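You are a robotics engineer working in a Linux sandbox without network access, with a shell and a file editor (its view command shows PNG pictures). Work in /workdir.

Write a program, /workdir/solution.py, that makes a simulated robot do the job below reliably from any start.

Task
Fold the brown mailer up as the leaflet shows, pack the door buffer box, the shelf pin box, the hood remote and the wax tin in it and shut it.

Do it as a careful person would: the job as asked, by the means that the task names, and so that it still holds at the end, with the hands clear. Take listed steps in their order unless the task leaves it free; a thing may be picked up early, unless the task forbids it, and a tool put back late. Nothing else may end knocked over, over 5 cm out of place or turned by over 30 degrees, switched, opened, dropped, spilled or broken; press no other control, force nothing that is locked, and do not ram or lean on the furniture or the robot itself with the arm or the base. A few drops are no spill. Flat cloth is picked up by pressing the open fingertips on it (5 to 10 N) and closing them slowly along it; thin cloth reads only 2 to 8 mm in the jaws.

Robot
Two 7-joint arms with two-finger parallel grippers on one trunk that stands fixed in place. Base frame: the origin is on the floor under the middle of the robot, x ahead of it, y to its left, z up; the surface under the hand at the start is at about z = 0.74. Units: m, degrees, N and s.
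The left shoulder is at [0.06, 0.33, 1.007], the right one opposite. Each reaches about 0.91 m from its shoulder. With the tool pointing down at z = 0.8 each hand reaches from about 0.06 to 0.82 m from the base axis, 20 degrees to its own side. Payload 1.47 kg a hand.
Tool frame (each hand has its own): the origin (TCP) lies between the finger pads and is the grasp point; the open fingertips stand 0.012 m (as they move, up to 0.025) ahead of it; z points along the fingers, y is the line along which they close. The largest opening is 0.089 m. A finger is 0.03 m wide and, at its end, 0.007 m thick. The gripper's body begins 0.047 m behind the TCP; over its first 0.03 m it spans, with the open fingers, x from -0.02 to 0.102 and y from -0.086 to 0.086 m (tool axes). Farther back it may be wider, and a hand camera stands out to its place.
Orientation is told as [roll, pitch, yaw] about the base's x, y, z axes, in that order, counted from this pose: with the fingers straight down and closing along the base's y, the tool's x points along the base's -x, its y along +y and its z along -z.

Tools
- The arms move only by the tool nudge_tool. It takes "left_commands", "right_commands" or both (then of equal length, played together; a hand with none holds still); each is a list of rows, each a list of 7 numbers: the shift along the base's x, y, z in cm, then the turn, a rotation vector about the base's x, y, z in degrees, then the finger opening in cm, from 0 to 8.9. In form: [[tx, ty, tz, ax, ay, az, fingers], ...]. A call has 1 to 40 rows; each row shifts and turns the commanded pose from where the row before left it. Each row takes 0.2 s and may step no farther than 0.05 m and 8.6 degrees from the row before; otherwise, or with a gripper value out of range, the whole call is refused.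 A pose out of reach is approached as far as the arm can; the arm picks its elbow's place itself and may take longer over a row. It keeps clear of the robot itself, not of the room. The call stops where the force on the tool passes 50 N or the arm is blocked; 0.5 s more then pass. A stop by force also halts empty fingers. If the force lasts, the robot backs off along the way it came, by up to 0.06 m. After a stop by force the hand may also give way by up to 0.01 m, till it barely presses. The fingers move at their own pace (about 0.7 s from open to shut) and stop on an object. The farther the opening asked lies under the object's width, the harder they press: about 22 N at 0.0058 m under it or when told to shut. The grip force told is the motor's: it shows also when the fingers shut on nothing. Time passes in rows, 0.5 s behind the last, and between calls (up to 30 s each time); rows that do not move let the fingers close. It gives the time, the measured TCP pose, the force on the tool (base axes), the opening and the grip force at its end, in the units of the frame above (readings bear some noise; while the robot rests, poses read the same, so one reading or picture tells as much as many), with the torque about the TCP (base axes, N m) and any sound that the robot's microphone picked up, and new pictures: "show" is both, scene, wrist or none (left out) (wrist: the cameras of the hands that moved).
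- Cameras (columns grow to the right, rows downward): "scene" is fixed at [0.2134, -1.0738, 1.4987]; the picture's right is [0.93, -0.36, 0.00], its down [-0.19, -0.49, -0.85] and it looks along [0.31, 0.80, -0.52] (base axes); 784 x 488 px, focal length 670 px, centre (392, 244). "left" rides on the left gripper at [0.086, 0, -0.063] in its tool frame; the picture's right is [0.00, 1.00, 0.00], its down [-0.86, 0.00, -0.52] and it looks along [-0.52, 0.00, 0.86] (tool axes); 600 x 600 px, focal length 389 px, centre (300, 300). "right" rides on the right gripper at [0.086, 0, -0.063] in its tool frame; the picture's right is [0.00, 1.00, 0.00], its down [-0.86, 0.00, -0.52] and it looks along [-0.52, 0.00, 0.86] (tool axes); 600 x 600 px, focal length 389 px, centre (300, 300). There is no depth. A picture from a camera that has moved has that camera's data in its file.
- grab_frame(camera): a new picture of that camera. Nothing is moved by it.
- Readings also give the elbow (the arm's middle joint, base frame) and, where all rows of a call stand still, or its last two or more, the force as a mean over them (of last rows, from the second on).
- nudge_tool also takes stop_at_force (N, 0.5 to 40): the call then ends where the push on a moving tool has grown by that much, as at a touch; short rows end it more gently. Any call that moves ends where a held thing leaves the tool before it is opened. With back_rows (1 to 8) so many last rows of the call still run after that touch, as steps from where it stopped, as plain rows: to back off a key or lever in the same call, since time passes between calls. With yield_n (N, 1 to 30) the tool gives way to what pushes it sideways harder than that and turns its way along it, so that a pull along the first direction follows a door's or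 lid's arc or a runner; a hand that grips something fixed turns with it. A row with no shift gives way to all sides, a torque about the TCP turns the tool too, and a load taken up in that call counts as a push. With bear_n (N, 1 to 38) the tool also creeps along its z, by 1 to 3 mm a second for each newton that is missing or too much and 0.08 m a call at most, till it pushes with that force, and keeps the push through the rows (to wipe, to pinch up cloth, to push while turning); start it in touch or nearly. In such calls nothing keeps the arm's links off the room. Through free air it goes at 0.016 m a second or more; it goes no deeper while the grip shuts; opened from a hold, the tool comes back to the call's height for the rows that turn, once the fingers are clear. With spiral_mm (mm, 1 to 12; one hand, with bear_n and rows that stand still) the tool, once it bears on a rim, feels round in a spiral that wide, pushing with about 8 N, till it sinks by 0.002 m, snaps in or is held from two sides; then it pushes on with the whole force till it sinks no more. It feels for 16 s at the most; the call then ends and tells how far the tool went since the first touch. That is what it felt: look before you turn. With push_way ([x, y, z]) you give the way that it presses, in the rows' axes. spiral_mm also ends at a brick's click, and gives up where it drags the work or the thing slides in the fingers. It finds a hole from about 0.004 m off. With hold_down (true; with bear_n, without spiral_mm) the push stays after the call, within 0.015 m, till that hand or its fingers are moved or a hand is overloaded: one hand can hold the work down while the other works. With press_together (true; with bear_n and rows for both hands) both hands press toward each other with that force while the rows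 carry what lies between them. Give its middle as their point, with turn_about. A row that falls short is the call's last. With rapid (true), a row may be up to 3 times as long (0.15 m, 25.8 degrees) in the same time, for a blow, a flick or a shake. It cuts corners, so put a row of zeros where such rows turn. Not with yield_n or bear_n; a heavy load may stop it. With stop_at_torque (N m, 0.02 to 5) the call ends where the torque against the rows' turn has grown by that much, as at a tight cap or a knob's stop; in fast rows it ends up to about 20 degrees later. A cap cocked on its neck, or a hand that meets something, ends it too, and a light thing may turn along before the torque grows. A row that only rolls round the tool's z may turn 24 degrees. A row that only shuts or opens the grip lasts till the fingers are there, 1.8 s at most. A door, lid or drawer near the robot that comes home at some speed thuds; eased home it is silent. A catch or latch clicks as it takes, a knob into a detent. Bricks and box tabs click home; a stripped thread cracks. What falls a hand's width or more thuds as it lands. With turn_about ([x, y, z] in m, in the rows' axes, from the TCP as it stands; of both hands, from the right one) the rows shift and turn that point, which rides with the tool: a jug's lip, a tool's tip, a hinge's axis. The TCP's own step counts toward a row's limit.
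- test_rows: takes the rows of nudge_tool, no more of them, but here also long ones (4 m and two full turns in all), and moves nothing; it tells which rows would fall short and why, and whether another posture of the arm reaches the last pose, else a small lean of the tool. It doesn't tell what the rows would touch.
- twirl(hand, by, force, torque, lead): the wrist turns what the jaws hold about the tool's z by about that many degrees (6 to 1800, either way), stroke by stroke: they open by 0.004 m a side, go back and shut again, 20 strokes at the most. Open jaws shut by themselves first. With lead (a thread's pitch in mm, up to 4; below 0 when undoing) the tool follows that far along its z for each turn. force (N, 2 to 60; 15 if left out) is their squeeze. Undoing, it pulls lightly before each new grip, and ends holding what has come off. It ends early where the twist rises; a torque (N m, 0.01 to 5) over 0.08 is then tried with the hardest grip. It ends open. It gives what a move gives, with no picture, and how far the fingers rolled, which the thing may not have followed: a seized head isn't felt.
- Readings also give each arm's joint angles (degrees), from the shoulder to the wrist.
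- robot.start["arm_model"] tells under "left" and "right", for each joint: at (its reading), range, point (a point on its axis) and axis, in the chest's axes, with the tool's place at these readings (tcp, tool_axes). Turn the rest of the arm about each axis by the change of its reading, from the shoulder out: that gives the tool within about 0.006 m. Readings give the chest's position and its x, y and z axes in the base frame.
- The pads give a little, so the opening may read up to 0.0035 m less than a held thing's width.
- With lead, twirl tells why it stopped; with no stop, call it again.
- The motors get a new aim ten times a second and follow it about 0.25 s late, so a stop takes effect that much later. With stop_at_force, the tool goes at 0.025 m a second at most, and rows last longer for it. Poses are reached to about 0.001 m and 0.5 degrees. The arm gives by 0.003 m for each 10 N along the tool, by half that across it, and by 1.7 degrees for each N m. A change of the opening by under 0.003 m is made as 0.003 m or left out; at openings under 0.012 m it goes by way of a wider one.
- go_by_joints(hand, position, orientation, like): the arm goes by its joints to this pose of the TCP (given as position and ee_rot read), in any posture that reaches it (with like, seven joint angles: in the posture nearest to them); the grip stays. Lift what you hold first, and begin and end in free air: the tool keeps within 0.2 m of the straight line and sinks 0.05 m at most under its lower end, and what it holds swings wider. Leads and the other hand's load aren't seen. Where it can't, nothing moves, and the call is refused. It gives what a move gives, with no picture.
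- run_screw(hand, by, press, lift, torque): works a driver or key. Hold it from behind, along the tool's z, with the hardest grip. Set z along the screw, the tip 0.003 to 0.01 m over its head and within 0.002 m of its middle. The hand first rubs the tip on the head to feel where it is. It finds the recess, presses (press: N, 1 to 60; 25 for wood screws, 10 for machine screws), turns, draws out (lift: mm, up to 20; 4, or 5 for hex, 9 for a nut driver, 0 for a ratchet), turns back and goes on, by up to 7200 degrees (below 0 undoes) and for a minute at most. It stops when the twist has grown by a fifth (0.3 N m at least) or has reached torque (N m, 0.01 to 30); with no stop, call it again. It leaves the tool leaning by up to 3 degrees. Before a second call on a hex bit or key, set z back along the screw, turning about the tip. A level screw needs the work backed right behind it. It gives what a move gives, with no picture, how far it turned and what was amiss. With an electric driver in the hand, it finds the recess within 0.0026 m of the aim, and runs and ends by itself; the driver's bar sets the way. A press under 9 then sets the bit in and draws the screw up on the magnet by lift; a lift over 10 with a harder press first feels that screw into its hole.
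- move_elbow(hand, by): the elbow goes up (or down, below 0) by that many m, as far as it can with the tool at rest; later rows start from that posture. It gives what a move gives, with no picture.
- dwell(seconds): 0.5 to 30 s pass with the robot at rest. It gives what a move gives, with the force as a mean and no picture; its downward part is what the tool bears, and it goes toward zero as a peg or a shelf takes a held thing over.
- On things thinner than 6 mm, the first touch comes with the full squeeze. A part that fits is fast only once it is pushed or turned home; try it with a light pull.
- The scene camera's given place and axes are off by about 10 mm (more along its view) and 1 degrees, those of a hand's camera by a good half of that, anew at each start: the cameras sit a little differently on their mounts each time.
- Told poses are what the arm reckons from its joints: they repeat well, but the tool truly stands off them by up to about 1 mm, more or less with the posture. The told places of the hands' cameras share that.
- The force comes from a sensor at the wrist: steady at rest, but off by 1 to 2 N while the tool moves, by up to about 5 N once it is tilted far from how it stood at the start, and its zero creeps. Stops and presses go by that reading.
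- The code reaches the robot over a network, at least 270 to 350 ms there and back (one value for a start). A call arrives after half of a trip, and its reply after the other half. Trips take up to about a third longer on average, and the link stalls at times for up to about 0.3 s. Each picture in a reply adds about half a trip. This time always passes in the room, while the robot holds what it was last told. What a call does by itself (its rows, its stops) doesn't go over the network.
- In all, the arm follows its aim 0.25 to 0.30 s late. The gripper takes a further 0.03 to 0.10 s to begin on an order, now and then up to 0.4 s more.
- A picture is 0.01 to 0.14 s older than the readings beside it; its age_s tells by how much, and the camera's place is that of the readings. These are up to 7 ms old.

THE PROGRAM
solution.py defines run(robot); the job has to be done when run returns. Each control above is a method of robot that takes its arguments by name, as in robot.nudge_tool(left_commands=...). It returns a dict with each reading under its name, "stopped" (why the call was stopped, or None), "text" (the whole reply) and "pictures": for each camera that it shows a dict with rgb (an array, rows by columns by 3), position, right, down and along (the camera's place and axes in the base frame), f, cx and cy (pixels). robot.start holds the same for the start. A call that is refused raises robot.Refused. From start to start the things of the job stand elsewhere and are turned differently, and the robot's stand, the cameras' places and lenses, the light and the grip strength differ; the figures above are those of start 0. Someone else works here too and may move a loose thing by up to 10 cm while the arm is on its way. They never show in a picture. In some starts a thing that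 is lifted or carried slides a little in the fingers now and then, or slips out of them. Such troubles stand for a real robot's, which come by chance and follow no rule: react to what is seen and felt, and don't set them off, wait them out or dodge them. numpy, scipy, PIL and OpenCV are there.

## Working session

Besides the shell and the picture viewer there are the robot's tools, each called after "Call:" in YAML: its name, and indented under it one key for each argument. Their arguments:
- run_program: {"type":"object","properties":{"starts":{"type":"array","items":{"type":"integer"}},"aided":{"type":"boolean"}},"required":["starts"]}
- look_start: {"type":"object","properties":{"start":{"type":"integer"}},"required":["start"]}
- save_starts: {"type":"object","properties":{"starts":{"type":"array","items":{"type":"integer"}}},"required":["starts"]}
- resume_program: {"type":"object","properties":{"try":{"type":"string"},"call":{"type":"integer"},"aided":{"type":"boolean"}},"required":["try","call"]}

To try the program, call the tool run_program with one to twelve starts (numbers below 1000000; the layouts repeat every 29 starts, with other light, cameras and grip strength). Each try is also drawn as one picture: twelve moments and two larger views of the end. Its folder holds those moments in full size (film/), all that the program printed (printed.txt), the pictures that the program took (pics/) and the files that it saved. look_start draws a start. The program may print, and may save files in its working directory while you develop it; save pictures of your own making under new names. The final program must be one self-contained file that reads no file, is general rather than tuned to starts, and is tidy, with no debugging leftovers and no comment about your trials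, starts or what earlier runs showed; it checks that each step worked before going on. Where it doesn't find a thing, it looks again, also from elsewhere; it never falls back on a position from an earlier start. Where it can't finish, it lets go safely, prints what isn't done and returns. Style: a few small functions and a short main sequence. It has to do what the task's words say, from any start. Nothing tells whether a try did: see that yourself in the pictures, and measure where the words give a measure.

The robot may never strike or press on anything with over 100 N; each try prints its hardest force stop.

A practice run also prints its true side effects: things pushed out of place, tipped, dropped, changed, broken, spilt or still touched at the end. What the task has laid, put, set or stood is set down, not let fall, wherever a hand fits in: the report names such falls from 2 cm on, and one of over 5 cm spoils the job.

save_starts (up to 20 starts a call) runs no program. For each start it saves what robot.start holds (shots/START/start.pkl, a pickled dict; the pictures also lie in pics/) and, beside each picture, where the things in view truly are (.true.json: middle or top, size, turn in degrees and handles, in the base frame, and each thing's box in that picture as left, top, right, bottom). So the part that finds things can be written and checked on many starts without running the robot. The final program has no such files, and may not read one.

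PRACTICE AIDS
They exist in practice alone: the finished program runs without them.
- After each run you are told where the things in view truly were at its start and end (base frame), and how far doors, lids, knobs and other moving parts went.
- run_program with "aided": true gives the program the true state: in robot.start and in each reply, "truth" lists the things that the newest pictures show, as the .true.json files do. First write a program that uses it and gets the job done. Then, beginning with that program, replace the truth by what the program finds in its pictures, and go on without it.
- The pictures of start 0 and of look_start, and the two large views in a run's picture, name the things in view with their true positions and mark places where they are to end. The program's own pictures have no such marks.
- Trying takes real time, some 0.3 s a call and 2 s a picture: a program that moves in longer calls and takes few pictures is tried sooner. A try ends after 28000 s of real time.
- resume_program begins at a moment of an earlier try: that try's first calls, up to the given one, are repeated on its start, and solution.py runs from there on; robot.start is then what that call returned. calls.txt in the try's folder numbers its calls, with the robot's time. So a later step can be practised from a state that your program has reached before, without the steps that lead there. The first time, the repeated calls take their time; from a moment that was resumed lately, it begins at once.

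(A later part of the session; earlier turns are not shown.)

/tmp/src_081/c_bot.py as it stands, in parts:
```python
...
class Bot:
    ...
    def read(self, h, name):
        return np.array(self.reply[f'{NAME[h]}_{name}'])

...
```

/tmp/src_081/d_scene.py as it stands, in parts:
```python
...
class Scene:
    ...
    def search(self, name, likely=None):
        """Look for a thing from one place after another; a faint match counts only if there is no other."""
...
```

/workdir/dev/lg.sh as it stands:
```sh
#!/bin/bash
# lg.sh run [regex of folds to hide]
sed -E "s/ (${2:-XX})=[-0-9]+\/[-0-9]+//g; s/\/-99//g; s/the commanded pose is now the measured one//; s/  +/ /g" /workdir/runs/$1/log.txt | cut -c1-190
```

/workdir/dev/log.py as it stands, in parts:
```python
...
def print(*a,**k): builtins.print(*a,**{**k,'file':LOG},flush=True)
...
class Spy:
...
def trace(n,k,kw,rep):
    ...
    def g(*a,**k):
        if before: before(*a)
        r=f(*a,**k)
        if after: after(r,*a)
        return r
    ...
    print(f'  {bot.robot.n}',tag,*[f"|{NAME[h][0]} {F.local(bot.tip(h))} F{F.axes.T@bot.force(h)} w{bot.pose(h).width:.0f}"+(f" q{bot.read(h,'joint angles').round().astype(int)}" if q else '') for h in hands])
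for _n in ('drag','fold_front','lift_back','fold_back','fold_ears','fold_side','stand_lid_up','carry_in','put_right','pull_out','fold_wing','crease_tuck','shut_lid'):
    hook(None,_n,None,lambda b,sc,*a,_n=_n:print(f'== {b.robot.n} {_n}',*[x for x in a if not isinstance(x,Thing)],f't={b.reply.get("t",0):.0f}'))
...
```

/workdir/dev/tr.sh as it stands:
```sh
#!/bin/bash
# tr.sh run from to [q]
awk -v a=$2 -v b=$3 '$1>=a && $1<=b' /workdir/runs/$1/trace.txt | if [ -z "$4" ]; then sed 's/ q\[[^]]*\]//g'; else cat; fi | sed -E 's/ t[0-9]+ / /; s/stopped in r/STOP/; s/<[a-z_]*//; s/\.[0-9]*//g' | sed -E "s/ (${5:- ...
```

```bash
cd /workdir; cat src/e_things.py
```

```text
# ---------------------------------------------------------------- handling the things

LANE = 280  # this far beside the mailer's middle a hand can turn without meeting the standing lid


def reach_of(h, point):
    return np.linalg.norm((point - shoulder(h))[..., :2], axis=-1)


def side_of(scene, thing):
    return LEFT if thing.frame.y > scene.frame.world(MIDDLE)[1] else RIGHT


def grasp_of(h, thing, height=4):
    """The pose that takes the thing: across its width, or leaning back from it where it lies far off."""
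    at = thing.frame.origin
    away, lean = azimuth_of(at - shoulder(h)), ramp(reach_of(h, at), [FAR, 700, 820, 860], [0, 10, 26, 34])
    if thing.round:
        camera, width = away if lean else h * 90, thing.width
    elif lean:
        quarters = round((away - thing.frame.yaw) / 90)
        camera, width = thing.frame.yaw + 90 * quarters, (thing.width, thing.length)[quarters % 2]
        lean /= np.sqrt(cos(camera - away))
    else:
        camera, width = -h * (-135 + (-h * thing.frame.yaw + 135) % 180), thing.width
    return BASE.pose(vec(*at[:2], thing.floor + height + 13 * sin(lean)), attitude(camera, lean, camera + 180), width)


def lane(scene, h, pose, height):
    """The pose moved out beside the mailer, where the hand passes the standing lid."""
    u, v, _ = scene.frame.local(pose.at)
    if scene.folds['back'] > 45:
        v = h * max(h * v, LANE)
    return pose._replace(at=scene.frame.world((u, v, height)))


def crowded(scene, thing):
    """Whether the thing lies too near the box or its lid for the hand to take it."""
    u, v, _ = scene.frame.local(thing.frame.origin)
    return scene.folds['back'] > 45 and (np.hypot(u - 59, max(abs(v) - 141, 0)) < 108 or abs(u) < 90 and abs(v) < 185)


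def hover_over(bot, scene, h, name):
    """Go over the thing and look at it, till it is seen where it was expected. Tells whether it was."""
    for height in (140, 70, 70, 70):
        before = scene.things[name]
        if crowded(scene, before):
            break
        hover = grasp_of(h, before).opened(OPEN).shifted(height * UP)
        bot.travel({h: [lane(scene, h, hover, 170), hover] if height > 70 else [hover]})
        thing = search_thing(name, [bot.view(h)], around(before.frame, 180, 3))
        if thing is None:
            break
        scene.things[name] = thing
        if height == 70 and np.linalg.norm(thing.frame.origin - before.frame.origin) < 15:
            return True
    return False


def leave(bot, scene, h):
    """Take the empty hand up from a thing on the table and back beside the mailer."""
    risen = bot.aim[h].at_height(170)
    bot.travel({h: [risen, lane(scene, h, risen, 170)]})


def slide(bot, h, thing, by, attitudes):
    """Slide the thing under a fingertip that bears lightly on its top, from one attitude to another."""
    middle = BASE.local(thing.frame.origin) + (thing.floor + KINDS[thing.name].height + 4) * UP
    top, end = BASE.pose(middle, attitudes[0]), BASE.pose(middle + by, attitudes[1])
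    bot.move(h, top.at_height(bot.aim[h].at[2] - TABLE), top.shifted(70 * UP))
    if bot.move(h, top.shifted(8 * UP), stop_at_force=3):
        height = bot.touch(h, top)
        bot.move(h, *4 * [bot.aim[h]], end.shifted(height * UP), step=6, turn=3, bear_n=4, push_way=[0, 0, -1])
    bot.let_up([h], 110)


def pull_out(bot, scene, h, thing):
    """Draw a thing away from the box, the hand leaning clear of the wall and the wing."""
    frame = scene.frame
    u, v, _ = frame.local(thing.frame.origin)
    park(bot, frame, {h: h * 90}, 190, 0)
    slide(bot, h, thing, frame.axes @ (0, h * (LANE - 15) - v, 0),
          2 * [frame.axes @ attitude(h * 90, 25, h * (105 if u < 59 else 70))])


def pick(bot, scene, name, height=4):
    """Close a hand on the thing. Gives that hand and the thing as it lay."""
    for _ in range(6):
        h = side_of(scene, scene.things[name])
        if crowded(scene, scene.things[name]):
            pull_out(bot, scene, h, scene.things[name])
        elif hover_over(bot, scene, h, name):
            grasp = grasp_of(h, scene.things[name], height)
            wide = grasp.opened(min(grasp.width + 24, OPEN))
            bot.travel({h: [wide.shifted(28 * UP)]})
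            if bot.move(h, wide, step=5, stop_at_force=8) and abs(bot.grip(h, grasp.width - 7) - grasp.width + 1) < 3.5:
                return h, scene.things[name]
            bot.grip(h, wide.width)
        leave(bot, scene, h)
        scene.search(name)
    raise Failed(f'the {name} could not be taken')


def holds(bot, h):
    return bot.pose(h).width > bot.aim[h].width + 2


def lower(bot, h, pose):
    """Lower what the hand holds till it stands. Tells how high above the pose that was."""
    bot.move(h, pose.shifted(-5 * UP), step=4, stop_at_force=3)
    return bot.pose(h).at[2] - pose.at[2]


def room_for(thing, blocked):
    """For each cell of DESK, how far the thing would lie from the blocked cells if it were there."""
    stamp = around(BASE, 48, DESK.step).footprint(Thing(thing.name, Frame(0, 0, thing.frame.yaw)))
    return distance_from(cv2.dilate(np.uint8(blocked), stamp))


def free_spot(scene, h, thing, zone):
    """The nearest place on the hand's side where the thing is out of the way and easy to take."""
    others = sum(DESK.footprint(other) for other in scene.things.values() if other.name != thing.name)
    room = np.min([room_for(thing, zone) - 11, room_for(thing, ~scene.table), room_for(thing, others) - 12,
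                   FAR - 10 - reach_of(h, DESK.points), h * scene.goal.local(DESK.points)[..., 1]], 0)
    if room.max() <= 0:
        raise Failed(f'there is no room for the {thing.name}')
    cost = np.where(room > 0, np.linalg.norm(DESK.points - thing.frame.origin, axis=2) - 30 * np.minimum(room, 19), np.inf)
    return DESK.points[np.unravel_index(cost.argmin(), cost.shape)]


def put_aside(bot, scene, h, thing, zone):
    """Carry the thing that the hand has closed on to a free spot."""
    name, spot = thing.name, free_spot(scene, h, thing, zone)
    goal = bot.aim[h].shifted(spot - thing.frame.origin)
    if bot.move(h, bot.aim[h].shifted(24 * UP), goal.shifted(24 * UP), goal.shifted(8 * UP), step=25) and holds(bot, h):
        lower(bot, h, goal)
    bot.grip(h, min(goal.width + 27, OPEN))
    bot.shift(h, 40 * UP)
    scene.things[name] = Thing(name, Frame(*(spot + bot.aim[h].at - goal.at)[:2], thing.frame.yaw))
    found = hover_over(bot, scene, h, name)
    leave(bot, scene, h)
    if not found:
        scene.search(name)


def in_the_way(scene, zone):
    """The names of the things that lie in the zone or too far off."""
    return [name for name, thing in scene.things.items() if not thing.floor and (
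        distance_from(zone)[DESK.footprint(thing) > 0].min() < 7
        or reach_of(side_of(scene, thing), thing.frame.origin) > FAR)]


def clear_away(bot, scene, goal):
    zone = work_zone(scene.frame, goal)
    until(lambda: not in_the_way(scene, zone),
          lambda: put_aside(bot, scene, *pick(bot, scene, in_the_way(scene, zone)[0]), zone), 'making room', 10)


# ---------------------------------------------------------------- bringing the blank to the table's edge

CREEP = 1.2  # fingertips that drag the card go this much farther than it does


def work_place(scene):
    """Where the blank is folded: square to the table, its front wall over the edge and its lid in reach."""
    edge = scene.edge
    u = np.clip(510 - edge.x, 52, 95)
    right_end = edge.local(DESK.points[scene.table])[:, 1].min()
    v = np.clip(edge.local(scene.frame.origin)[1], max(right_end + LANE + 65, -60), 50)
    return Frame(*edge.world((u, min(v, ramp(edge.x + u, [490, 510, 540], [50, 0, -100])), 0))[:2], edge.yaw)


def stroke(frame, goal, share=1.0):
    """Where the blank is after this share of one stroke toward the goal."""
    yaw = frame.yaw + share * np.clip(wrap(goal.yaw - frame.yaw), -50, 50)
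    middle = (1 - share) * frame.world(MIDDLE) + share * goal.world(MIDDLE)
    return Frame(*(middle - rot(UP, yaw) @ MIDDLE)[:2], yaw)


def work_zone(frame, goal):
    """The cells of DESK that the blank sweeps on its way, and those that the hands need round it."""
    u, v, _ = np.moveaxis(goal.local(DESK.points), 2, 0)
    zone = (abs(u) < 35) & (abs(v) < 320) | (abs(u - 255) < 60) & (abs(v + 130) < 40)
    zone |= np.hypot(u - 59, np.maximum(abs(v) - 141, 0)) < 85
    for _ in range(4):
        for share in np.linspace(0, 1, 20):
            zone |= DESK.footprint(Mailer(stroke(frame, goal, share))) > 0
        frame = stroke(frame, goal)
    return zone


def in_place(scene):
    u, v, _ = scene.goal.local(scene.frame.origin)
    return -8 < u < 6 and abs(v) < 10 and abs(wrap(scene.frame.yaw - scene.goal.yaw)) < 2.5


def drag_points(scene):
    """For each hand the middle of a small flap that stays on the table, in reach and well to its side."""
    frames = [stroke(scene.frame, scene.goal, share) for share in (0, CREEP / 2, CREEP)]
    spots = [vec(u, s * v, 0) for u, v in ((-90, 120), (0, 130), (0, 198), (90, 120), (185, 112)) for s in BOTH]

    def margin(pair):
        left, right = (np.array([frame.world(spot) for frame in frames]) for spot in pair)
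        return min(*(left - right)[:, 1] / 2 - 80, *scene.edge.local(np.r_[left, right])[:, 0],
                   *730 - reach_of(LEFT, left), *730 - reach_of(RIGHT, right))

    return dict(zip(BOTH, max(permutations(spots, 2), key=margin)))


def drag(bot, scene):
    """Slide the blank under two fingertips by one stroke."""
    clear_away(bot, scene, scene.goal)
    points = drag_points(scene)

    def pose(h, share, z=0):
        point = stroke(scene.frame, scene.goal, share).world(points[h])
        return BASE.pose(BASE.local(point) + (z + 7) * UP, attitude(h * 90, 15, h * 100))

    bot.travel({h: [pose(h, 0).at_height(bot.aim[h].at[2] - TABLE), pose(h, 0, 20)] for h in BOTH})
    heights = {h: bot.touch(h, pose(h, 0)) for h in BOTH}
    count = int(max(np.linalg.norm(pose(h, CREEP).at - pose(h, 0).at) for h in BOTH) / 7) + 2
    shares = [0, 0, 0, 0, *np.linspace(0, CREEP, min(count, 35))]
    bot.move_both({h: [pose(h, k, heights[h]) for k in shares] for h in BOTH}, bear_n=9)
    bot.let_up(BOTH, 60)
    scene.mailer = Mailer(stroke(scene.frame, scene.goal))
    scene.check()
```

```bash
cd /workdir; dev/tr.sh 081_start600 217 243 '' 'feL|beL|oL|toL|iL|l' | cut -c1-200; echo; dev/tr.sh 081_start603 284 330 q 'feL|beL|oL|toL|iL|l|feR|beR|oR|toR|iR|f|b' | cut -c1-170; grep -n "aside\|thing off\|not seen" runs/081_start603/log.txt
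```

```text
217 stand_walls_up |L [-3 96 52] F[1 -0 3] w22 T[0 3] -0 iR=21 oR=38 f=89 b=87
219 iron_top |l [-3 96 52] F[1 -0 4] w22 |R [-6 -195 78] F[-0 -0 0] w0 T[0 3] -0 iR=21 oR=38 f=89 b=87
220 iron_top |l [-3 95 52] F[0 -0 4] w22 |R [-4 -90 71] F[-2 -4 11] w0 T[0 6] 0 toR=31 iR=35 oR=90 feR=90 beR=90 f=89 b=87
221 iron_top |l [-3 95 52] F[0 -0 4] w22 |R [-4 -86 65] F[3 -0 16] w0 T[0 6] 0 toR=89 iR=22 oR=90 feR=90 beR=90 f=89 b=87
222 iron_top |l [-3 95 52] F[0 -0 4] w22 |R [-4 -90 67] F[1 -1 4] w0 T[0 6] 0 toR=76 iR=22 oR=87 feR=89 beR=89 f=89 b=87
223 iron_top |l [-3 95 52] F[0 -0 3] w22 |R [-6 -102 61] F[-0 -1 1] w70 T[0 6] 0 toR=69 iR=27 oR=82 feR=89 beR=88 f=89 b=87
224 roll_in |l [-3 95 52] F[0 -0 4] w22 |R [-6 -84 15] F[-0 0 1] w34 T[0 5] 0 iR=61 oR=89 toR=98 feR=90 beR=90 f=89 b=87
225 roll_in |l [-3 95 52] F[0 -0 4] w22 |R [-6 -95 15] F[-1 0 5] w10 T[0 0] 0 iR=110 oR=90 feR=90 toR=70 beR=90 f=91 b=85
226 grip |l [-3 95 52] F[0 -0 4] w22 |R [-6 -95 15] F[-1 0 4] w9 T[0 0] 0 iR=110 oR=90 feR=90 toR=70 beR=90 f=91 b=85
227 roll_in |l [-3 95 52] F[0 -0 4] w22 |R [-6 -95 15] F[-1 0 21] w9 T[0 0] 0 iR=110 oR=90 feR=90 toR=70 beR=90 f=91 b=85
228 roll_in |l [-3 95 52] F[0 -0 4] w22 |R [-6 -95 15] F[-2 -0 11] w10 T[0 0] 0 iR=110 oR=90 feR=90 toR=70 beR=90 f=91 b=85
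229 grip |l [-3 95 52] F[-0 -0 4] w22 |R [-6 -95 16] F[-0 -0 0] w44 T[0 -0] 0 iR=109 oR=90 feR=90 toR=70 beR=90 f=91 b=85
230 roll_in |l [-3 95 52] F[0 -0 4] w22 |R [-7 -97 123] F[-0 -0 0] w44 T[0 -0] 0 toR=70 iR=109 oR=90 f=91 b=85
231 grip |l [-3 95 52] F[0 -0 4] w22 |R [-8 -96 122] F[-0 -0 0] w0 T[0 -0] 0 toR=70 iR=109 oR=90 feR=90 f=91 b=85
232 roll_in |l [-3 95 52] F[0 -0 4] w22 |R [-6 -97 79] F[-0 -0 0] w0 T[0 -0] 0 toR=70 iR=109 oR=90 feR=90 beR=90 f=91 b=85
233 roll_in |l [-3 95 52] F[0 -0 4] w22 |R [-6 -96 67] F[-1 -0 2] w0 T[0 -0] 0 toR=70 iR=109 oR=90 feR=90 beR=90 f=91 b=85
234 roll_in |l [-3 95 52] F[0 -0 4] w22 |R [-6 -96 66] F[-2 -2 38] w0 T[0 -0] 0 toR=72 iR=107 oR=90 feR=90 beR=90 f=91 b=85
235 let_up |l [-3 95 52] F[-0 -0 4] w22 |R [-3 -94 69] F[-0 -0 0] w0 T[0 0] 0 toR=72 iR=107 oR=90 feR=90 beR=90 f=91 b=85
236 let_up |l [-3 95 52] F[-0 -0 4] w22 |R [-5 -96 127] F[-0 -0 0] w0 T[0 0] 0 toR=72 iR=107 f=91 oR=90 b=85
237 let_up |L [-3 94 53] F[-0 -0 1] w22 T[-0 -0] 0 toR=74 iR=105 oR=90 f=89 b=83
238 let_up |L [-4 96 101] F[-0 -0 0] w24 T[-0 -0] 0 toR=74 iR=105 oR=90 feR=90 beR=90 f=88 b=83
239 travel |L [17 256 237] F[-0 -0 -0] w89 |R [7 -254 234] F[-0 -0 0] w89 T[-0 -0] 0 toR=74 oR=90 iR=105 beR=90 b=83
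240 travel |L [17 255 237] F[-0 -0 -0] w89 |R [7 -254 240] F[-0 -0 -0] w89 T[-0 -0] 0 toR=74 oR=90 iR=105 beR=90 b=83
241 jump |R [7 -255 238] F[-0 -0 0] w89 T[-0 -0] 0 toR=74 oR=90 iR=105 beR=90 b=83

284 travel |R [206 -231 154] F[-0 -0 0] w89 q[6 41 10 70 -7 70 102] T[-1 -0] 0
286 travel |R [207 -231 85] F[-0 -0 0] w89 q[5 44 11 75 -9 61 104] T[-1 -0] 0
288 travel |R [206 -230 33] F[-0 -0 0] w60 q[6 47 10 77 -9 56 104] T[-1 -0] 0
289 pick |R [207 -230 5] F[-0 -0 0] w60 q[6 50 10 77 -9 53 104] T[-1 -0] 0
290 grip |R [207 -230 2] F[-0 -0 0] w29 q[6 50 10 77 -9 53 104] T[-1 -0] 0
291 grip |R [207 -230 5] F[-0 -0 0] w60 q[6 50 10 77 -9 53 104] T[-1 -0] 0
292 travel |R [206 -279 147] F[-0 -0 0] w60 q[0 38 12 74 -8 69 99] T[-1 -0] 0
293 travel |L [67 67 304] F[-0 -0 0] w88 q[17 13 8 86 -2 81 115] |R [69 -160 304] F[-0 -0 0] w89 q[10 14 15 86 -3 81 116] T[-1 -0] 0
296 travel |L [11 255 327] F[-0 -0 0] w88 q[5 -7 -2 106 0 81 94] |R [12 -254 326] F[-0 -0 0] w89 q[4 -4 11 103 1 81 105] T[-1 -0] 0
299 travel |R [-14 -254 164] F[-0 -0 0] w0 q[4 -5 12 129 1 56 106] T[-0 -0] 0
300 slide |R [152 -158 88] F[-0 -0 0] w0 q[1 40 14 84 18 62 94] T[-0 -0] 0
301 slide |R [152 -157 26] F[-0 -0 0] w0 q[2 45 14 85 18 56 91] T[-0 -0] 0
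302 touch |R [152 -157 24] F[-0 -0 0] w0 q[2 45 14 85 18 56 91] T[-0 -0] 0
303 touch STOP |R [152 -157 22] F[-0 -0 0] w0 q[2 46 14 85 18 55 91] T[-0 -0] 0
304 slide |R [151 -264 22] F[0 0 3] w0 q[-7 43 12 89 19 58 81] T[-0 -0] 0
305 let_up |R [152 -265 22] F[-0 -0 0] w0 q[-7 43 12 89 19 58 81] T[-0 -0] 0
306 let_up |R [151 -264 132] F[-0 -0 0] w0 q[-7 34 11 85 19 70 86] T[-0 -0] 0
307 travel |R [150 -270 148] F[-0 -0 0] w0 q[-8 33 11 84 19 73 86] T[-0 -0] 0
308 travel |L [68 67 304] F[0 -0 0] w88 q[16 13 9 86 -2 81 115] |R [69 -160 305] F[-0 0 0] w89 q[12 14 13 86 -3 81 116] T[-0 -0] 0
311 travel |L [10 255 328] F[-0 -0 0] w88 q[5 -7 -1 106 0 81 94] |R [13 -254 327] F[-0 -0 0] w89 q[6 -4 9 103 0 81 105] T[-0 -0] 0
314 travel |R [150 -265 156] F[-0 -0 0] w89 q[6 26 6 92 -4 62 99] T[-0 -0] 0
316 travel |R [151 -265 86] F[-0 -0 0] w89 q[4 31 8 96 -6 53 100] T[-0 -0] 0
318 travel |R [150 -266 34] F[-0 -0 0] w60 q[4 35 7 98 -6 48 101] T[-0 -0] 0
319 pick STOP |R [152 -265 17] F[-0 -0 0] w60 q[5 37 7 97 -6 46 101] T[-0 -0] 0
320 grip |R [152 -265 17] F[-0 -0 1] w60 q[5 37 7 98 -6 46 101] T[-0 -0] 0
321 travel |R [150 -280 148] F[-0 -0 0] w60 q[4 26 7 92 -4 62 98] T[-0 -0] 0
322 travel |L [68 66 305] F[0 -0 0] w88 q[16 13 9 86 -2 81 115] |R [69 -161 304] F[-1 -0 0] w89 q[14 13 11 86 -3 81 115] T[-0 -0] 0
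325 travel |L [10 255 326] F[0 -0 -0] w88 q[4 -7 -1 106 0 81 94] |R [12 -255 327] F[-0 -0 0] w89 q[8 -4 7 103 0 81 105] T[-0 -0] 0
328 travel |R [150 -265 155] F[-0 -0 0] w89 q[7 26 4 92 -2 61 98] T[-0 -0] 0
330 travel |R [150 -266 86] F[-0 -0 0] w89 q[5 31 6 97 -4 52 100] T[-0 -0] 0
4:#20 aside door buffer box F(525.0,-200.0,220.0) [ 587. -232.]
5:#36 aside hood remote F(762.0,-85.0,274.0) [ 695. -187.]
6:#52 aside wax tin F(782.0,284.0,0.0) [707. 377.]
```

View /workdir/runs/081_start603/film.png

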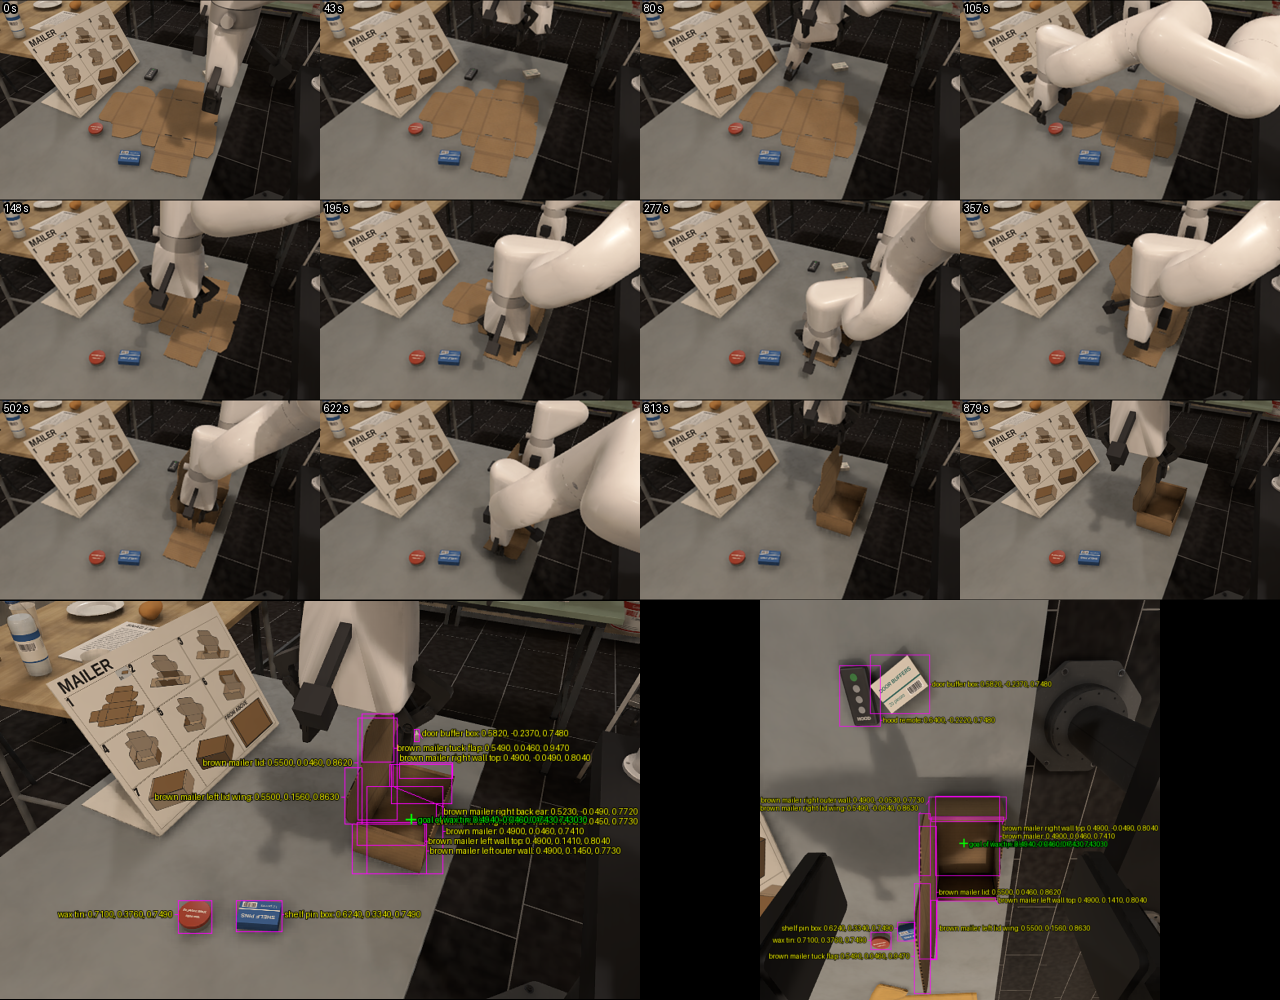

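```bash
cd /workdir; cat > dev/roll.py <<'E'
import sys,re,glob
for d in sorted(glob.glob(f'/workdir/runs/{sys.argv[1]}_start*')):
    T=[l for l in open(d+'/trace.txt')]; L=open(d+'/log.txt').read()
    clicks={int(n):t for n,t in re.findall(r'>(\d+) heard: (.*)',L)}
    for i,l in enumerate(T):
        if ' roll_in<' in l and 'roll_in' not in T[i-1]:
            s='R' if '|R' in l else 'L'; out=[]
            for k in (-3,0,1,3,5,9,10):
                x=T[i+k]; g=lambda n:(re.search(rf' {n}=(-?\d+)',x) or [0,'?'])[1]
                m=re.search(rf'\|{s} \[([^\]]*)\] F\[([^\]]*)\]',x); n=int(x.split()[0])
                out.append(f"{g('to'+s)}+{g('i'+s)}"+(f" z{float(m[1].split()[2]):.0f} F{float(m[2].split()[2]):.0f}" if m and k in(1,3,10) else '')+(f" f{g('f')}b{g('b')}" if k in(0,1) else '')+('*' if n in clicks else ''))
            print(d[-3:],s,' | '.join(out))
E
python3 dev/roll.py 081
```

```text
599 R 95+19 | 98+60 f89b88 | 70+110 z15 F4 f91b88 | 80+100 z13 F21* | 80+99 | 80+99 | 94+86 z65 F39
599 L 93+19 | 98+60 f88b88 | 73+107 z16 F5 f88b88 | 74+106 z16 F24 | 76+103 | 77+102 | 92+88 z65 F36*
600 R 89+22 | 98+61 f89b87 | 70+110 z16 F5 f91b85 | 70+110 z15 F22 | 70+109 | 70+109 | 72+107 z67 F38
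601 R 88+22 | 96+64 f88b85 | 71+109 z16 F4 f91b85 | 73+107 z16 F22 | 75+104 | 80+100 | 94+86 z65 F37*
601 L 99+21 | 98+56 f88b88 | 72+109 z16 F4 f88b88 | 74+106 z15 F21 | 76+103 | 79+100 | 93+87 z65 F36*
602 R 99+23 | 98+59 f89b88 | 71+109 z16 F5 f91b89 | 72+108 z16 F23 | 76+104 | 80+99* | 94+86 z65 F38
602 L 99+20 | 98+58 f88b87 | 72+108 z16 F3 f88b87 | 73+107 z16 F24 | 76+103 | 77+102 | 93+88 z65 F37*
603 R 95+23 | 98+56 f88b89 | 72+108 z16 F6 f88b89 | 80+100 z15 F18* | 80+99 | 80+99 | 94+86 z65 F32
603 L 99+22 | 98+58 f88b88 | 73+108 z16 F4 f88b88 | 74+106 z16 F24 | 77+102 | 80+99 | 94+86 z65 F42*
604 R 92+22 | 94+65 f89b85 | 70+110 z16 F6 f91b84 | 70+110 z15 F26 | 69+110 | 52+65 | 38+80 z68 F41
604 R 46+? | 70+86 f89b86 | 70+110 z16 F2 f89b86 | 70+110 z16 F23 | 72+107 | 74+105 | 94+86 z66 F36*
604 L 78+25 | 98+59 f88b87 | 72+108 z16 F3 f88b87 | 73+107 z16 F20 | 75+104 | 79+100 | 89+92 z66 F31*
605 R 84+23 | 98+61 f89b87 | 70+110 z16 F4 f91b87 | 70+110 z16 F21 | 73+106 | 79+100 | 95+86 z65 F31*
605 L 99+22 | 98+60 f87b87 | 71+110 z17 F4 f87b87 | 81+99 z14 F18* | 81+98 | 81+98 | 92+88 z65 F40
606 R 94+23 | 98+58 f90b89 | 71+109 z16 F5 f91b89 | 72+108 z16 F21 | 75+104 | 78+101 | 95+86 z65 F31*
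606 L 99+21 | 98+59 f88b88 | 73+107 z16 F3 f88b88 | 74+106 z15 F22 | 76+103 | 79+100 | 93+87 z65 F40*
607 R 99+22 | 98+59 f90b87 | 78+92 z15 F4 f91b87 | 76+75 z18 F0 | 54+50 | 54+50 | 54+50 z237 F-0
607 R 54+? | 81+78 f88b85 | 71+109 z16 F2 f90b85 | 80+100 z15 F22* | 80+99 | 80+99 | 94+86 z65 F39
607 L 88+21 | 98+59 f88b87 | 72+108 z15 F5 f88b87 | 73+107 z15 F21 | 75+104 | 78+101 | 89+92 z65 F31*
608 R 99+22 | 98+58 f89b89 | 71+109 z16 F4 f91b89 | 73+107 z16 F24 | 76+103 | 80+99* | 94+86 z65 F41
608 L 89+21 | 98+59 f88b87 | 72+108 z16 F4 f88b87 | 74+107 z16 F20 | 76+104 | 77+102 | 91+90 z65 F29*
609 R 94+23 | 97+61 f89b85 | 71+109 z15 F5 f91b85 | 73+107 z14 F24 | 76+103 | 80+99* | 94+86 z65 F43
609 L 84+23 | 98+60 f88b87 | 72+109 z17 F4 f87b87 | 73+107 z16 F20 | 75+104 | 79+101 | 89+92 z65 F30*
610 R 99+22 | 98+58 f88b87 | 71+109 z15 F4 f90b88 | 74+106 z15 F23 | 77+102 | 81+98* | 94+86 z65 F42
610 L 97+22 | 98+59 f88b87 | 71+109 z16 F4 f87b87 | 81+100 z14 F18* | 81+98 | 81+98 | 90+90 z65 F40
```

```bash
cd /workdir; dev/lg.sh 081_start607 'feL|beL|feR|beR' | sed -n '/fold_side/,/fold_side 1/p' | head -30; n=$(grep -m1 -n ' roll_in<' runs/081_start607/trace.txt | cut -d: -f2 | cut -d' ' -f1); dev/tr.sh 081_start607 $((n-4)) $((n+9)) '' 'feL|beL|oL|toL|iL|l|feR|beR' | cut -c1-160; for r in runs/081_*; do echo -n "${r: -3}: "; grep -c "^== .*fold_\|^== .*lift" $r/log.txt | tr '\n' ' '; grep "^==" $r/log.txt | awk '{printf "%s ", $3}' | sed 's/fold_//g; s/carry_in/c/g'; echo; done
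```

```text
== 161 fold_side -1 t=391
 walls 86/86 81/81 [0.5 2.3]
 walls 90/91 87/81 [1.1 1.6]
 walls 89/89 87/81 [1.1 1.8]
 roll_in False
#218 F(489.1,-63.9,-0.6) 0.93 err[-0.9 0.1 0.4] f=66/69 b=66/66 l=1 oR=49/50 toR=49/54 iR=60/50
== 218 fold_side -1 t=542
 walls 87/87 82/82 [ 0.7 -0.2]
 walls 91/92 87/88 [ 1. -1.]
 walls 90/91 87/87 [ 0.9 -0.8]
 walls 88/88 85/85 [ 0.4 -0.6]
 >245 heard: click, click
 roll_in True
#260 F(487.2,-65.7,0.6) 0.96 err[-0.8 -0.7 -0.4] f=91 b=87/88 l=2 oR=91/90 toR=91/93 iR=90/86
== 260 fold_side 1 t=661
202 iron_top |l [-3 96 50] F[0 -0 4] w18 |R [-7 -90 70] F[-2 -3 11] w0 T[1 4] 0 toR=42 iR=34 oR=90 f=89 b=87
203 iron_top |l [-3 96 50] F[0 -0 4] w18 |R [-7 -87 64] F[1 -1 21] w0 T[1 4] 0 toR=99 iR=22 oR=90 f=89 b=87
204 iron_top |l [-3 96 50] F[0 0 5] w18 |R [-7 -89 66] F[0 -1 5] w0 T[1 4] 0 toR=82 iR=22 oR=88 f=89 b=87
205 iron_top |l [-3 95 49] F[0 -0 4] w18 |R [-8 -103 61] F[-0 -0 0] w70 T[1 4] -0 toR=72 iR=28 oR=77 f=89 b=87
206 roll_in |l [-3 95 49] F[0 -0 4] w18 |R [-9 -83 15] F[-0 0 1] w34 T[1 3] -0 iR=59 oR=89 toR=98 f=90 b=87
207 roll_in |l [-3 95 50] F[0 -0 4] w18 |R [-8 -94 15] F[-1 1 4] w19 T[1 -4] 0 iR=92 oR=89 toR=78 f=91 b=87
208 grip |l [-3 95 50] F[0 -0 4] w18 |R [-8 -94 15] F[-1 0 4] w18 T[1 -4] 0 iR=92 oR=89 toR=77 f=91 b=87
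209 grip |l [-3 95 50] F[0 -0 4] w18 |R [-8 -95 18] F[-0 -0 0] w53 T[1 -4] 0 oR=88 iR=75 toR=76 f=91 b=87
210 roll_in |l [-3 95 49] F[0 -0 4] w18 |R [-9 -95 128] F[-0 -0 0] w53 T[1 -4] 0 iR=50 toR=54 f=92 b=87
211 let_up |l [-3 95 50] F[0 -0 4] w18 |R [-9 -95 127] F[-0 -0 -0] w53 T[1 -4] 0 iR=50 toR=54 f=92 b=87
212 let_up |l [-3 95 50] F[0 -0 4] w18 |R [-8 -95 188] F[-0 -0 -0] w53 T[1 -4] 0 f=92 b=87
213 let_up |L [-2 95 51] F[0 0 3] w18 T[1 -4] 0 f=90 b=85
214 let_up |L [-3 95 99] F[0 -0 0] w18 T[1 -4] 0 iR=50 f=69 b=66
215 travel |L [6 254 236] F[0 -0 0] w89 |R [18 -255 237] F[-0 -1 -0] w89 T[1 -4] 0 toR=54 iR=50 oR=50 b=66 f=69
599: 9 drag drag front lift_back back ears ears side side c c c c c wing wing crease_tuck shut_lid 
600: 9 drag drag front lift_back back ears ears side side side side 
601: 9 drag drag drag front lift_back back ears ears side side c c c c wing wing crease_tuck shut_lid 
602: 9 drag drag front lift_back back ears ears side side c c c c wing wing crease_tuck shut_lid 
603: 7 drag front lift_back back ears ears side side c pull_out 
604: 11 drag front lift_back lift_back back ears ears side side side stand_lid_up c c c c wing wing crease_tuck shut_lid 
605: 9 drag drag drag drag drag front lift_back back ears ears side side c c c c wing wing crease_tuck shut_lid 
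606: 9 drag drag front lift_back back ears ears side side c c c c c wing wing crease_tuck shut_lid 
607: 10 drag drag front lift_back back ears ears side side side c c c c wing wing crease_tuck shut_lid 
608: 9 drag drag front lift_back back ears ears side side c c c c c wing wing crease_tuck shut_lid 
609: 9 drag front lift_back back ears ears side side c c c c put_right put_right wing wing crease_tuck shut_lid 
610: 9 drag drag front lift_back back ears ears side side c c c c wing wing crease_tuck shut_lid 
```

```bash
cd /workdir; for s in 601 602 604 609; do echo == $s; grep shut_lid runs/081_start$s/trace.txt | tail -5 | sed 's/ q\[[^]]*\]//g; s/<[a-z_]*//' | sed -E 's/ (oL|toL|iL|oR|toR|iR|feL|beL|feR|beR)=[0-9]+//g' | cut -c1-200; tail -3 runs/081_start$s/log.txt | sed -E 's/ (oL|toL|iL|oR|toR|iR|feL|beL|feR|beR)=[-0-9\/]+//g' | cut -c1-150; done
```

```text
== 601
445 t1123 shut_lid |L [-46.1 45.3 70.8] F[0.3 0.4 3.] w68 |r [-28.5 -104.3 63.4] F[-0.6 0.9 27.5] w38 T[0.2 1.] 0.4 wiR=89 t=95 l=84 f=89 wiL=88
446 t1125 shut_lid |L [-46.4 45.3 66.8] F[1.3 -1.5 3.4] w68 |r [-28.5 -104.3 63.4] F[-0.8 1. 27.6] w38 T[0.2 1.] 0.4 wiR=89 t=92 l=88 f=89
447 t1128 shut_lid |L [-47.6 46.4 133.9] F[0.2 -0.1 0.2] w68 |r [-28.5 -104.3 63.4] F[-0.6 1. 27.5] w38 T[0.2 1.] 0.4 wiR=89 l=88 t=92 f=89 b=91
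448 t1129 let_up stopped in r |R [-28.4 -104.6 64.2] F[0.6 0. 1.4] w36 T[0.2 1.] 0.4 wiR=89 l=88 t=92 wiL=88 f=89 b=91
449 t1131 let_up |R [-29.1 -105.1 112.5] F[-0.2 0.8 -0.6] w36 T[0.2 1.] 0.4 wiR=89 l=88 t=92 wiL=88 f=89 b=91
== 434 shut_lid t=1091
#452 F(490.7,-6.4,0.1) 0.98 err[-0.3 -0.4  0.1] f=90/89 b=91/91 l=83/-99 t=85/-99 wiL=80/88 wiR=78/89
#455 F(490.5,-6.8,0.0) 0.00 err[-0.5 -0.8  0. ] f=90/89 b=91/91 l=88/88 t=85/92 wiL=90/88 wiR=90/89
== 602
407 t1088 shut_lid |L [-44.7 44.6 70.9] F[-0. 1.2 2.9] w68 |r [-28.3 -104.9 63.8] F[0.3 0.4 27.6] w38 T[-0.7 -0.9] 0.1 wiR=89 t=95 l=84 f=89 wiL=89
408 t1090 shut_lid |L [-45.3 44.8 66.2] F[0.4 -0.6 3.7] w68 |r [-28.3 -104.9 63.8] F[0.3 0.5 27.4] w38 T[-0.7 -0.9] 0.1 wiR=89 t=92 l=88 f=89
409 t1092 shut_lid |L [-46.1 46.2 134.2] F[0.1 0.1 -0.2] w68 |r [-28.3 -104.8 63.8] F[0.4 0.5 27.3] w38 T[-0.7 -0.9] 0.1 wiR=89 l=88 t=91 f=89 b=91
410 t1094 let_up stopped in r |R [-27.9 -104.2 65.2] F[-0. 0.5 1.2] w36 T[-0.7 -0.9] 0.1 wiR=89 l=88 t=91 f=89 b=91
411 t1096 let_up |R [-28.9 -105. 114.] F[-0.2 0.5 0.1] w36 T[-0.7 -0.9] 0.1 wiR=89 l=88 t=91 wiL=89 f=89 b=91
== 396 shut_lid t=1056
#414 F(492.4,23.3,-1.0) 0.99 err[0.4 1.3 0.4] f=90/89 b=91/91 l=83/-99 t=87/-99 wiL=83/89 wiR=84/89
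#417 F(491.8,23.7,-1.1) 0.00 err[-0.2  1.7  0.3] f=90/89 b=91/91 l=88/88 t=87/91 wiL=90/89 wiR=90/89
== 604
503 t1297 shut_lid |L [-44.3 45.2 69.6] F[-1. 0.7 2.7] w68 |r [-27.8 -104.6 63.8] F[-0.6 -0.4 27.7] w38 T[-0.5 1.1] 0.1 wiR=89 t=94 l=86 f=89 wiL=89
504 t1298 shut_lid |L [-44.7 45.2 66.5] F[-0.3 -0.2 3.5] w68 |r [-27.8 -104.6 63.8] F[-0.7 -0.3 27.5] w38 T[-0.5 1.1] 0.1 wiR=89 l=88 t=91 f=89
505 t1301 shut_lid |L [-45.9 45. 134.2] F[-1. 0.3 0.1] w68 |r [-27.8 -104.6 63.8] F[-0.6 -0.4 27.6] w38 T[-0.5 1.1] 0.1 wiR=89 l=88 t=91 f=89 b=91
506 t1303 let_up stopped in r |R [-27.8 -105. 64.9] F[0.2 -0.4 3.2] w36 T[-0.5 1.1] 0.1 wiR=89 l=88 t=91 wiL=89 f=89 b=91
507 t1305 let_up |R [-27.8 -104.2 112.4] F[-0.5 0.4 0.5] w36 T[-0.5 1.1] 0.1 wiR=89 l=88 t=91 wiL=89 f=89 b=91
== 492 shut_lid t=1264
#510 F(513.7,-64.5,0.1) 0.98 err[ 0.7 -0.5  0.1] f=89/-99 b=91/91 l=83/-99 t=90/-99 wiL=76/89 wiR=80/89
#513 F(511.9,-63.0,-0.1) 0.00 err[-1.1  1.  -0.1] f=89/-99 b=91/91 l=88/88 t=90/91 wiL=90/89 wiR=90/89
== 609
427 t1128 shut_lid |L [-44.8 44.7 66.9] F[-0.4 0.2 2.4] w68 |r [-28.1 -104.8 63.5] F[-0.8 0.2 27.8] w39 T[-1.3 0.4] -0.0 wiR=89 t=92 l=88 f=90
428 t1129 shut_lid |L [-46.7 45.4 62.3] F[0.7 -1.7 2.4] w68 |r [-28.1 -104.7 63.5] F[-0.6 0.3 27.5] w39 T[-1.3 0.4] -0.0 wiR=89 f=90 l=92 t=88
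429 t1132 shut_lid |L [-47.2 46.1 131.2] F[-0.2 0.1 -0.8] w68 |r [-28.1 -104.7 63.5] F[-0.9 0.2 27.6] w39 T[-1.3 0.4] -0.0 wiR=89 l=92 t=88 f=90 b=91
430 t1133 let_up stopped in r |R [-28.4 -104.3 64.7] F[-0. 0.3 0.2] w36 T[-1.3 0.4] -0.0 wiR=89 l=92 t=88 f=90 b=91
431 t1135 let_up |R [-27.8 -104.7 113.6] F[0.2 0.6 0.] w36 T[-1.3 0.4] -0.0 wiR=89 l=92 f=90 t=88 b=91
== 416 shut_lid t=1096
#434 F(492.2,-61.2,-1.9) 0.97 err[ 1.2 -0.2  0.1] f=89/89 b=91/91 l=84/-99 t=90/-99 wiL=65/89 wiR=85/89
#437 F(490.0,-59.8,-2.0) 0.00 err[-1.   1.2  0. ] f=89/89 b=91/91 l=88/92 t=90/-99 wiL=90/89 wiR=90/89
```

```bash
cd /workdir; for s in 601 602 609; do echo == $s; n=$(grep "== .* shut_lid" runs/081_start$s/log.txt | awk '{print $2}'); awk -v a=$n '$1>a && $1<a+13' runs/081_start$s/trace.txt | sed 's/ q\[[^]]*\]//g; s/<[a-z_]*//; s/ T\[.*//; s/ |r .*//' | cut -c1-130; done; python3 - <<'E'
import re,glob,numpy as np
# park errors: tip at (-15, +-255)
for d in sorted(glob.glob('/workdir/runs/081_*')):
    T=open(d+'/trace.txt').read().split('\n'); out=[]
    for l in T:
        if re.match(r'\d+ t\d+ travel<park',l):
            for s,a in re.findall(r'\|([LR]) \[([^\]]*)\]',l):
                p=np.array(a.split(),float); e=p[:2]-(-15,255*(1 if s=='L' else -1))
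                if 1.6<np.linalg.norm(e)<12: out.append(f'{l.split()[0]}{s}({e[0]:.1f},{e[1]:.1f})')
    print(d[-3:],' '.join(out))
E
```

```text
== 601
435 t1095 travel |L [-16.5 255.7 121.3] F[-0.5 -0.2 0.5] w89 |R [-15.4 -254. 117.4] F[-0.2 0.6 -0.3] w88
436 t1098 hold_rim |R [-28.8 -106. 81.2] F[-0.2 0.8 -0.5] w36
437 t1099 touch |R [-29. -106.2 72.1] F[-0.1 0.7 -0.4] w36
438 t1102 touch stopped in r |R [-28.8 -106.3 64.] F[-0.2 0.7 0.1] w36
439 t1103 hold_rim |R [-28.2 -104.4 64.2] F[-0.6 -0.8 3.2] w36
440 t1106 bear |R [-28.2 -104.2 63.4] F[-1.3 0.6 29.5] w39
441 t1109 shut_lid |L [34. 45. 231.3] F[0.1 -0.2 -0.1] w30
442 t1113 shut_lid |L [33.2 45.3 166.3] F[-0.9 -0.5 4.5] w42
443 t1119 shut_lid |L [-30.9 44.7 82.2] F[-3.4 -0.7 4.6] w47
444 t1121 shut_lid |L [-41.1 45.2 89.6] F[1.5 1.6 2.7] w68
445 t1123 shut_lid |L [-46.1 45.3 70.8] F[0.3 0.4 3.] w68
446 t1125 shut_lid |L [-46.4 45.3 66.8] F[1.3 -1.5 3.4] w68
== 602
397 t1060 travel |L [-15.1 254.7 120.1] F[0.1 -0.2 -0.2] w89 |R [-15.4 -254.9 117.2] F[0.5 0.7 0.2] w88
398 t1062 hold_rim |R [-28.4 -105.3 80.9] F[-0. 0.6 0.3] w36
399 t1064 touch |R [-27.9 -105.5 72.6] F[0.3 0.8 0.3] w36
400 t1066 touch stopped in r |R [-27.7 -105.9 65.] F[-0. 0.4 0.9] w36
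401 t1067 hold_rim |R [-27.5 -104.3 64.7] F[-0.1 -0.9 3.8] w36
402 t1070 bear |R [-28.4 -104.7 63.8] F[0.5 0.6 27.4] w38
403 t1074 shut_lid |L [34.2 44.7 230.3] F[0.1 0.1 0.1] w30
404 t1078 shut_lid |L [33.9 44.1 165.8] F[-1.3 0.2 4.2] w42
405 t1084 shut_lid |L [-29.7 43.8 82.2] F[-2.6 0.3 4.2] w47
406 t1086 shut_lid |L [-40.2 45.1 90.3] F[1. 1.6 2.6] w68
407 t1088 shut_lid |L [-44.7 44.6 70.9] F[-0. 1.2 2.9] w68
408 t1090 shut_lid |L [-45.3 44.8 66.2] F[0.4 -0.6 3.7] w68
== 609
417 t1100 travel |L [-15.7 254.7 117.2] F[0.1 0.1 0.] w89 |R [-15.8 -255.4 117.9] F[0.4 0.3 -0.1] w89
418 t1102 hold_rim |R [-28.6 -105.7 81.6] F[0.3 0. 0.] w36
419 t1103 touch |R [-28.4 -105.3 73.2] F[0.3 0.2 0.] w36
420 t1106 touch stopped in r |R [-27.6 -105.4 64.6] F[0.1 0.2 0.4] w36
421 t1107 hold_rim |R [-27.5 -104.5 64.6] F[-0.4 -1.1 3.3] w36
422 t1110 bear |R [-28.2 -104.7 63.5] F[-1.8 0.1 29.8] w39
423 t1113 shut_lid |L [37.8 44.6 229.2] F[-0.2 -0.1 0.3] w31
424 t1118 shut_lid |L [35.5 44.9 163.2] F[-1.2 0.5 4.8] w43
425 t1123 shut_lid |L [-31.2 43.7 78.2] F[-4.5 0.6 4.9] w45
426 t1126 shut_lid |L [-41.9 45. 85.2] F[0.1 0.4 0.8] w68
427 t1128 shut_lid |L [-44.8 44.7 66.9] F[-0.4 0.2 2.4] w68
428 t1129 shut_lid |L [-46.7 45.4 62.3] F[0.7 -1.7 2.4] w68
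599 
600 141R(1.2,1.3)
601 94L(-1.9,-0.8) 435L(-1.5,0.7)
602 67L(-2.1,-1.1)
603 88L(-2.4,-0.8) 88R(-0.9,-1.4)
604 89L(-2.1,-0.3) 184L(0.7,-1.5)
605 151L(-1.1,-2.4) 180R(-0.8,1.5) 194R(-1.9,1.6)
606 83L(-2.0,-0.3) 163L(-2.0,0.4)
607 
608 115L(-2.5,-1.2) 144R(-0.1,2.3) 176R(-0.6,2.5)
609 41L(-2.0,-0.4) 56L(-1.8,0.0)
610 83L(-2.7,-0.5)
```

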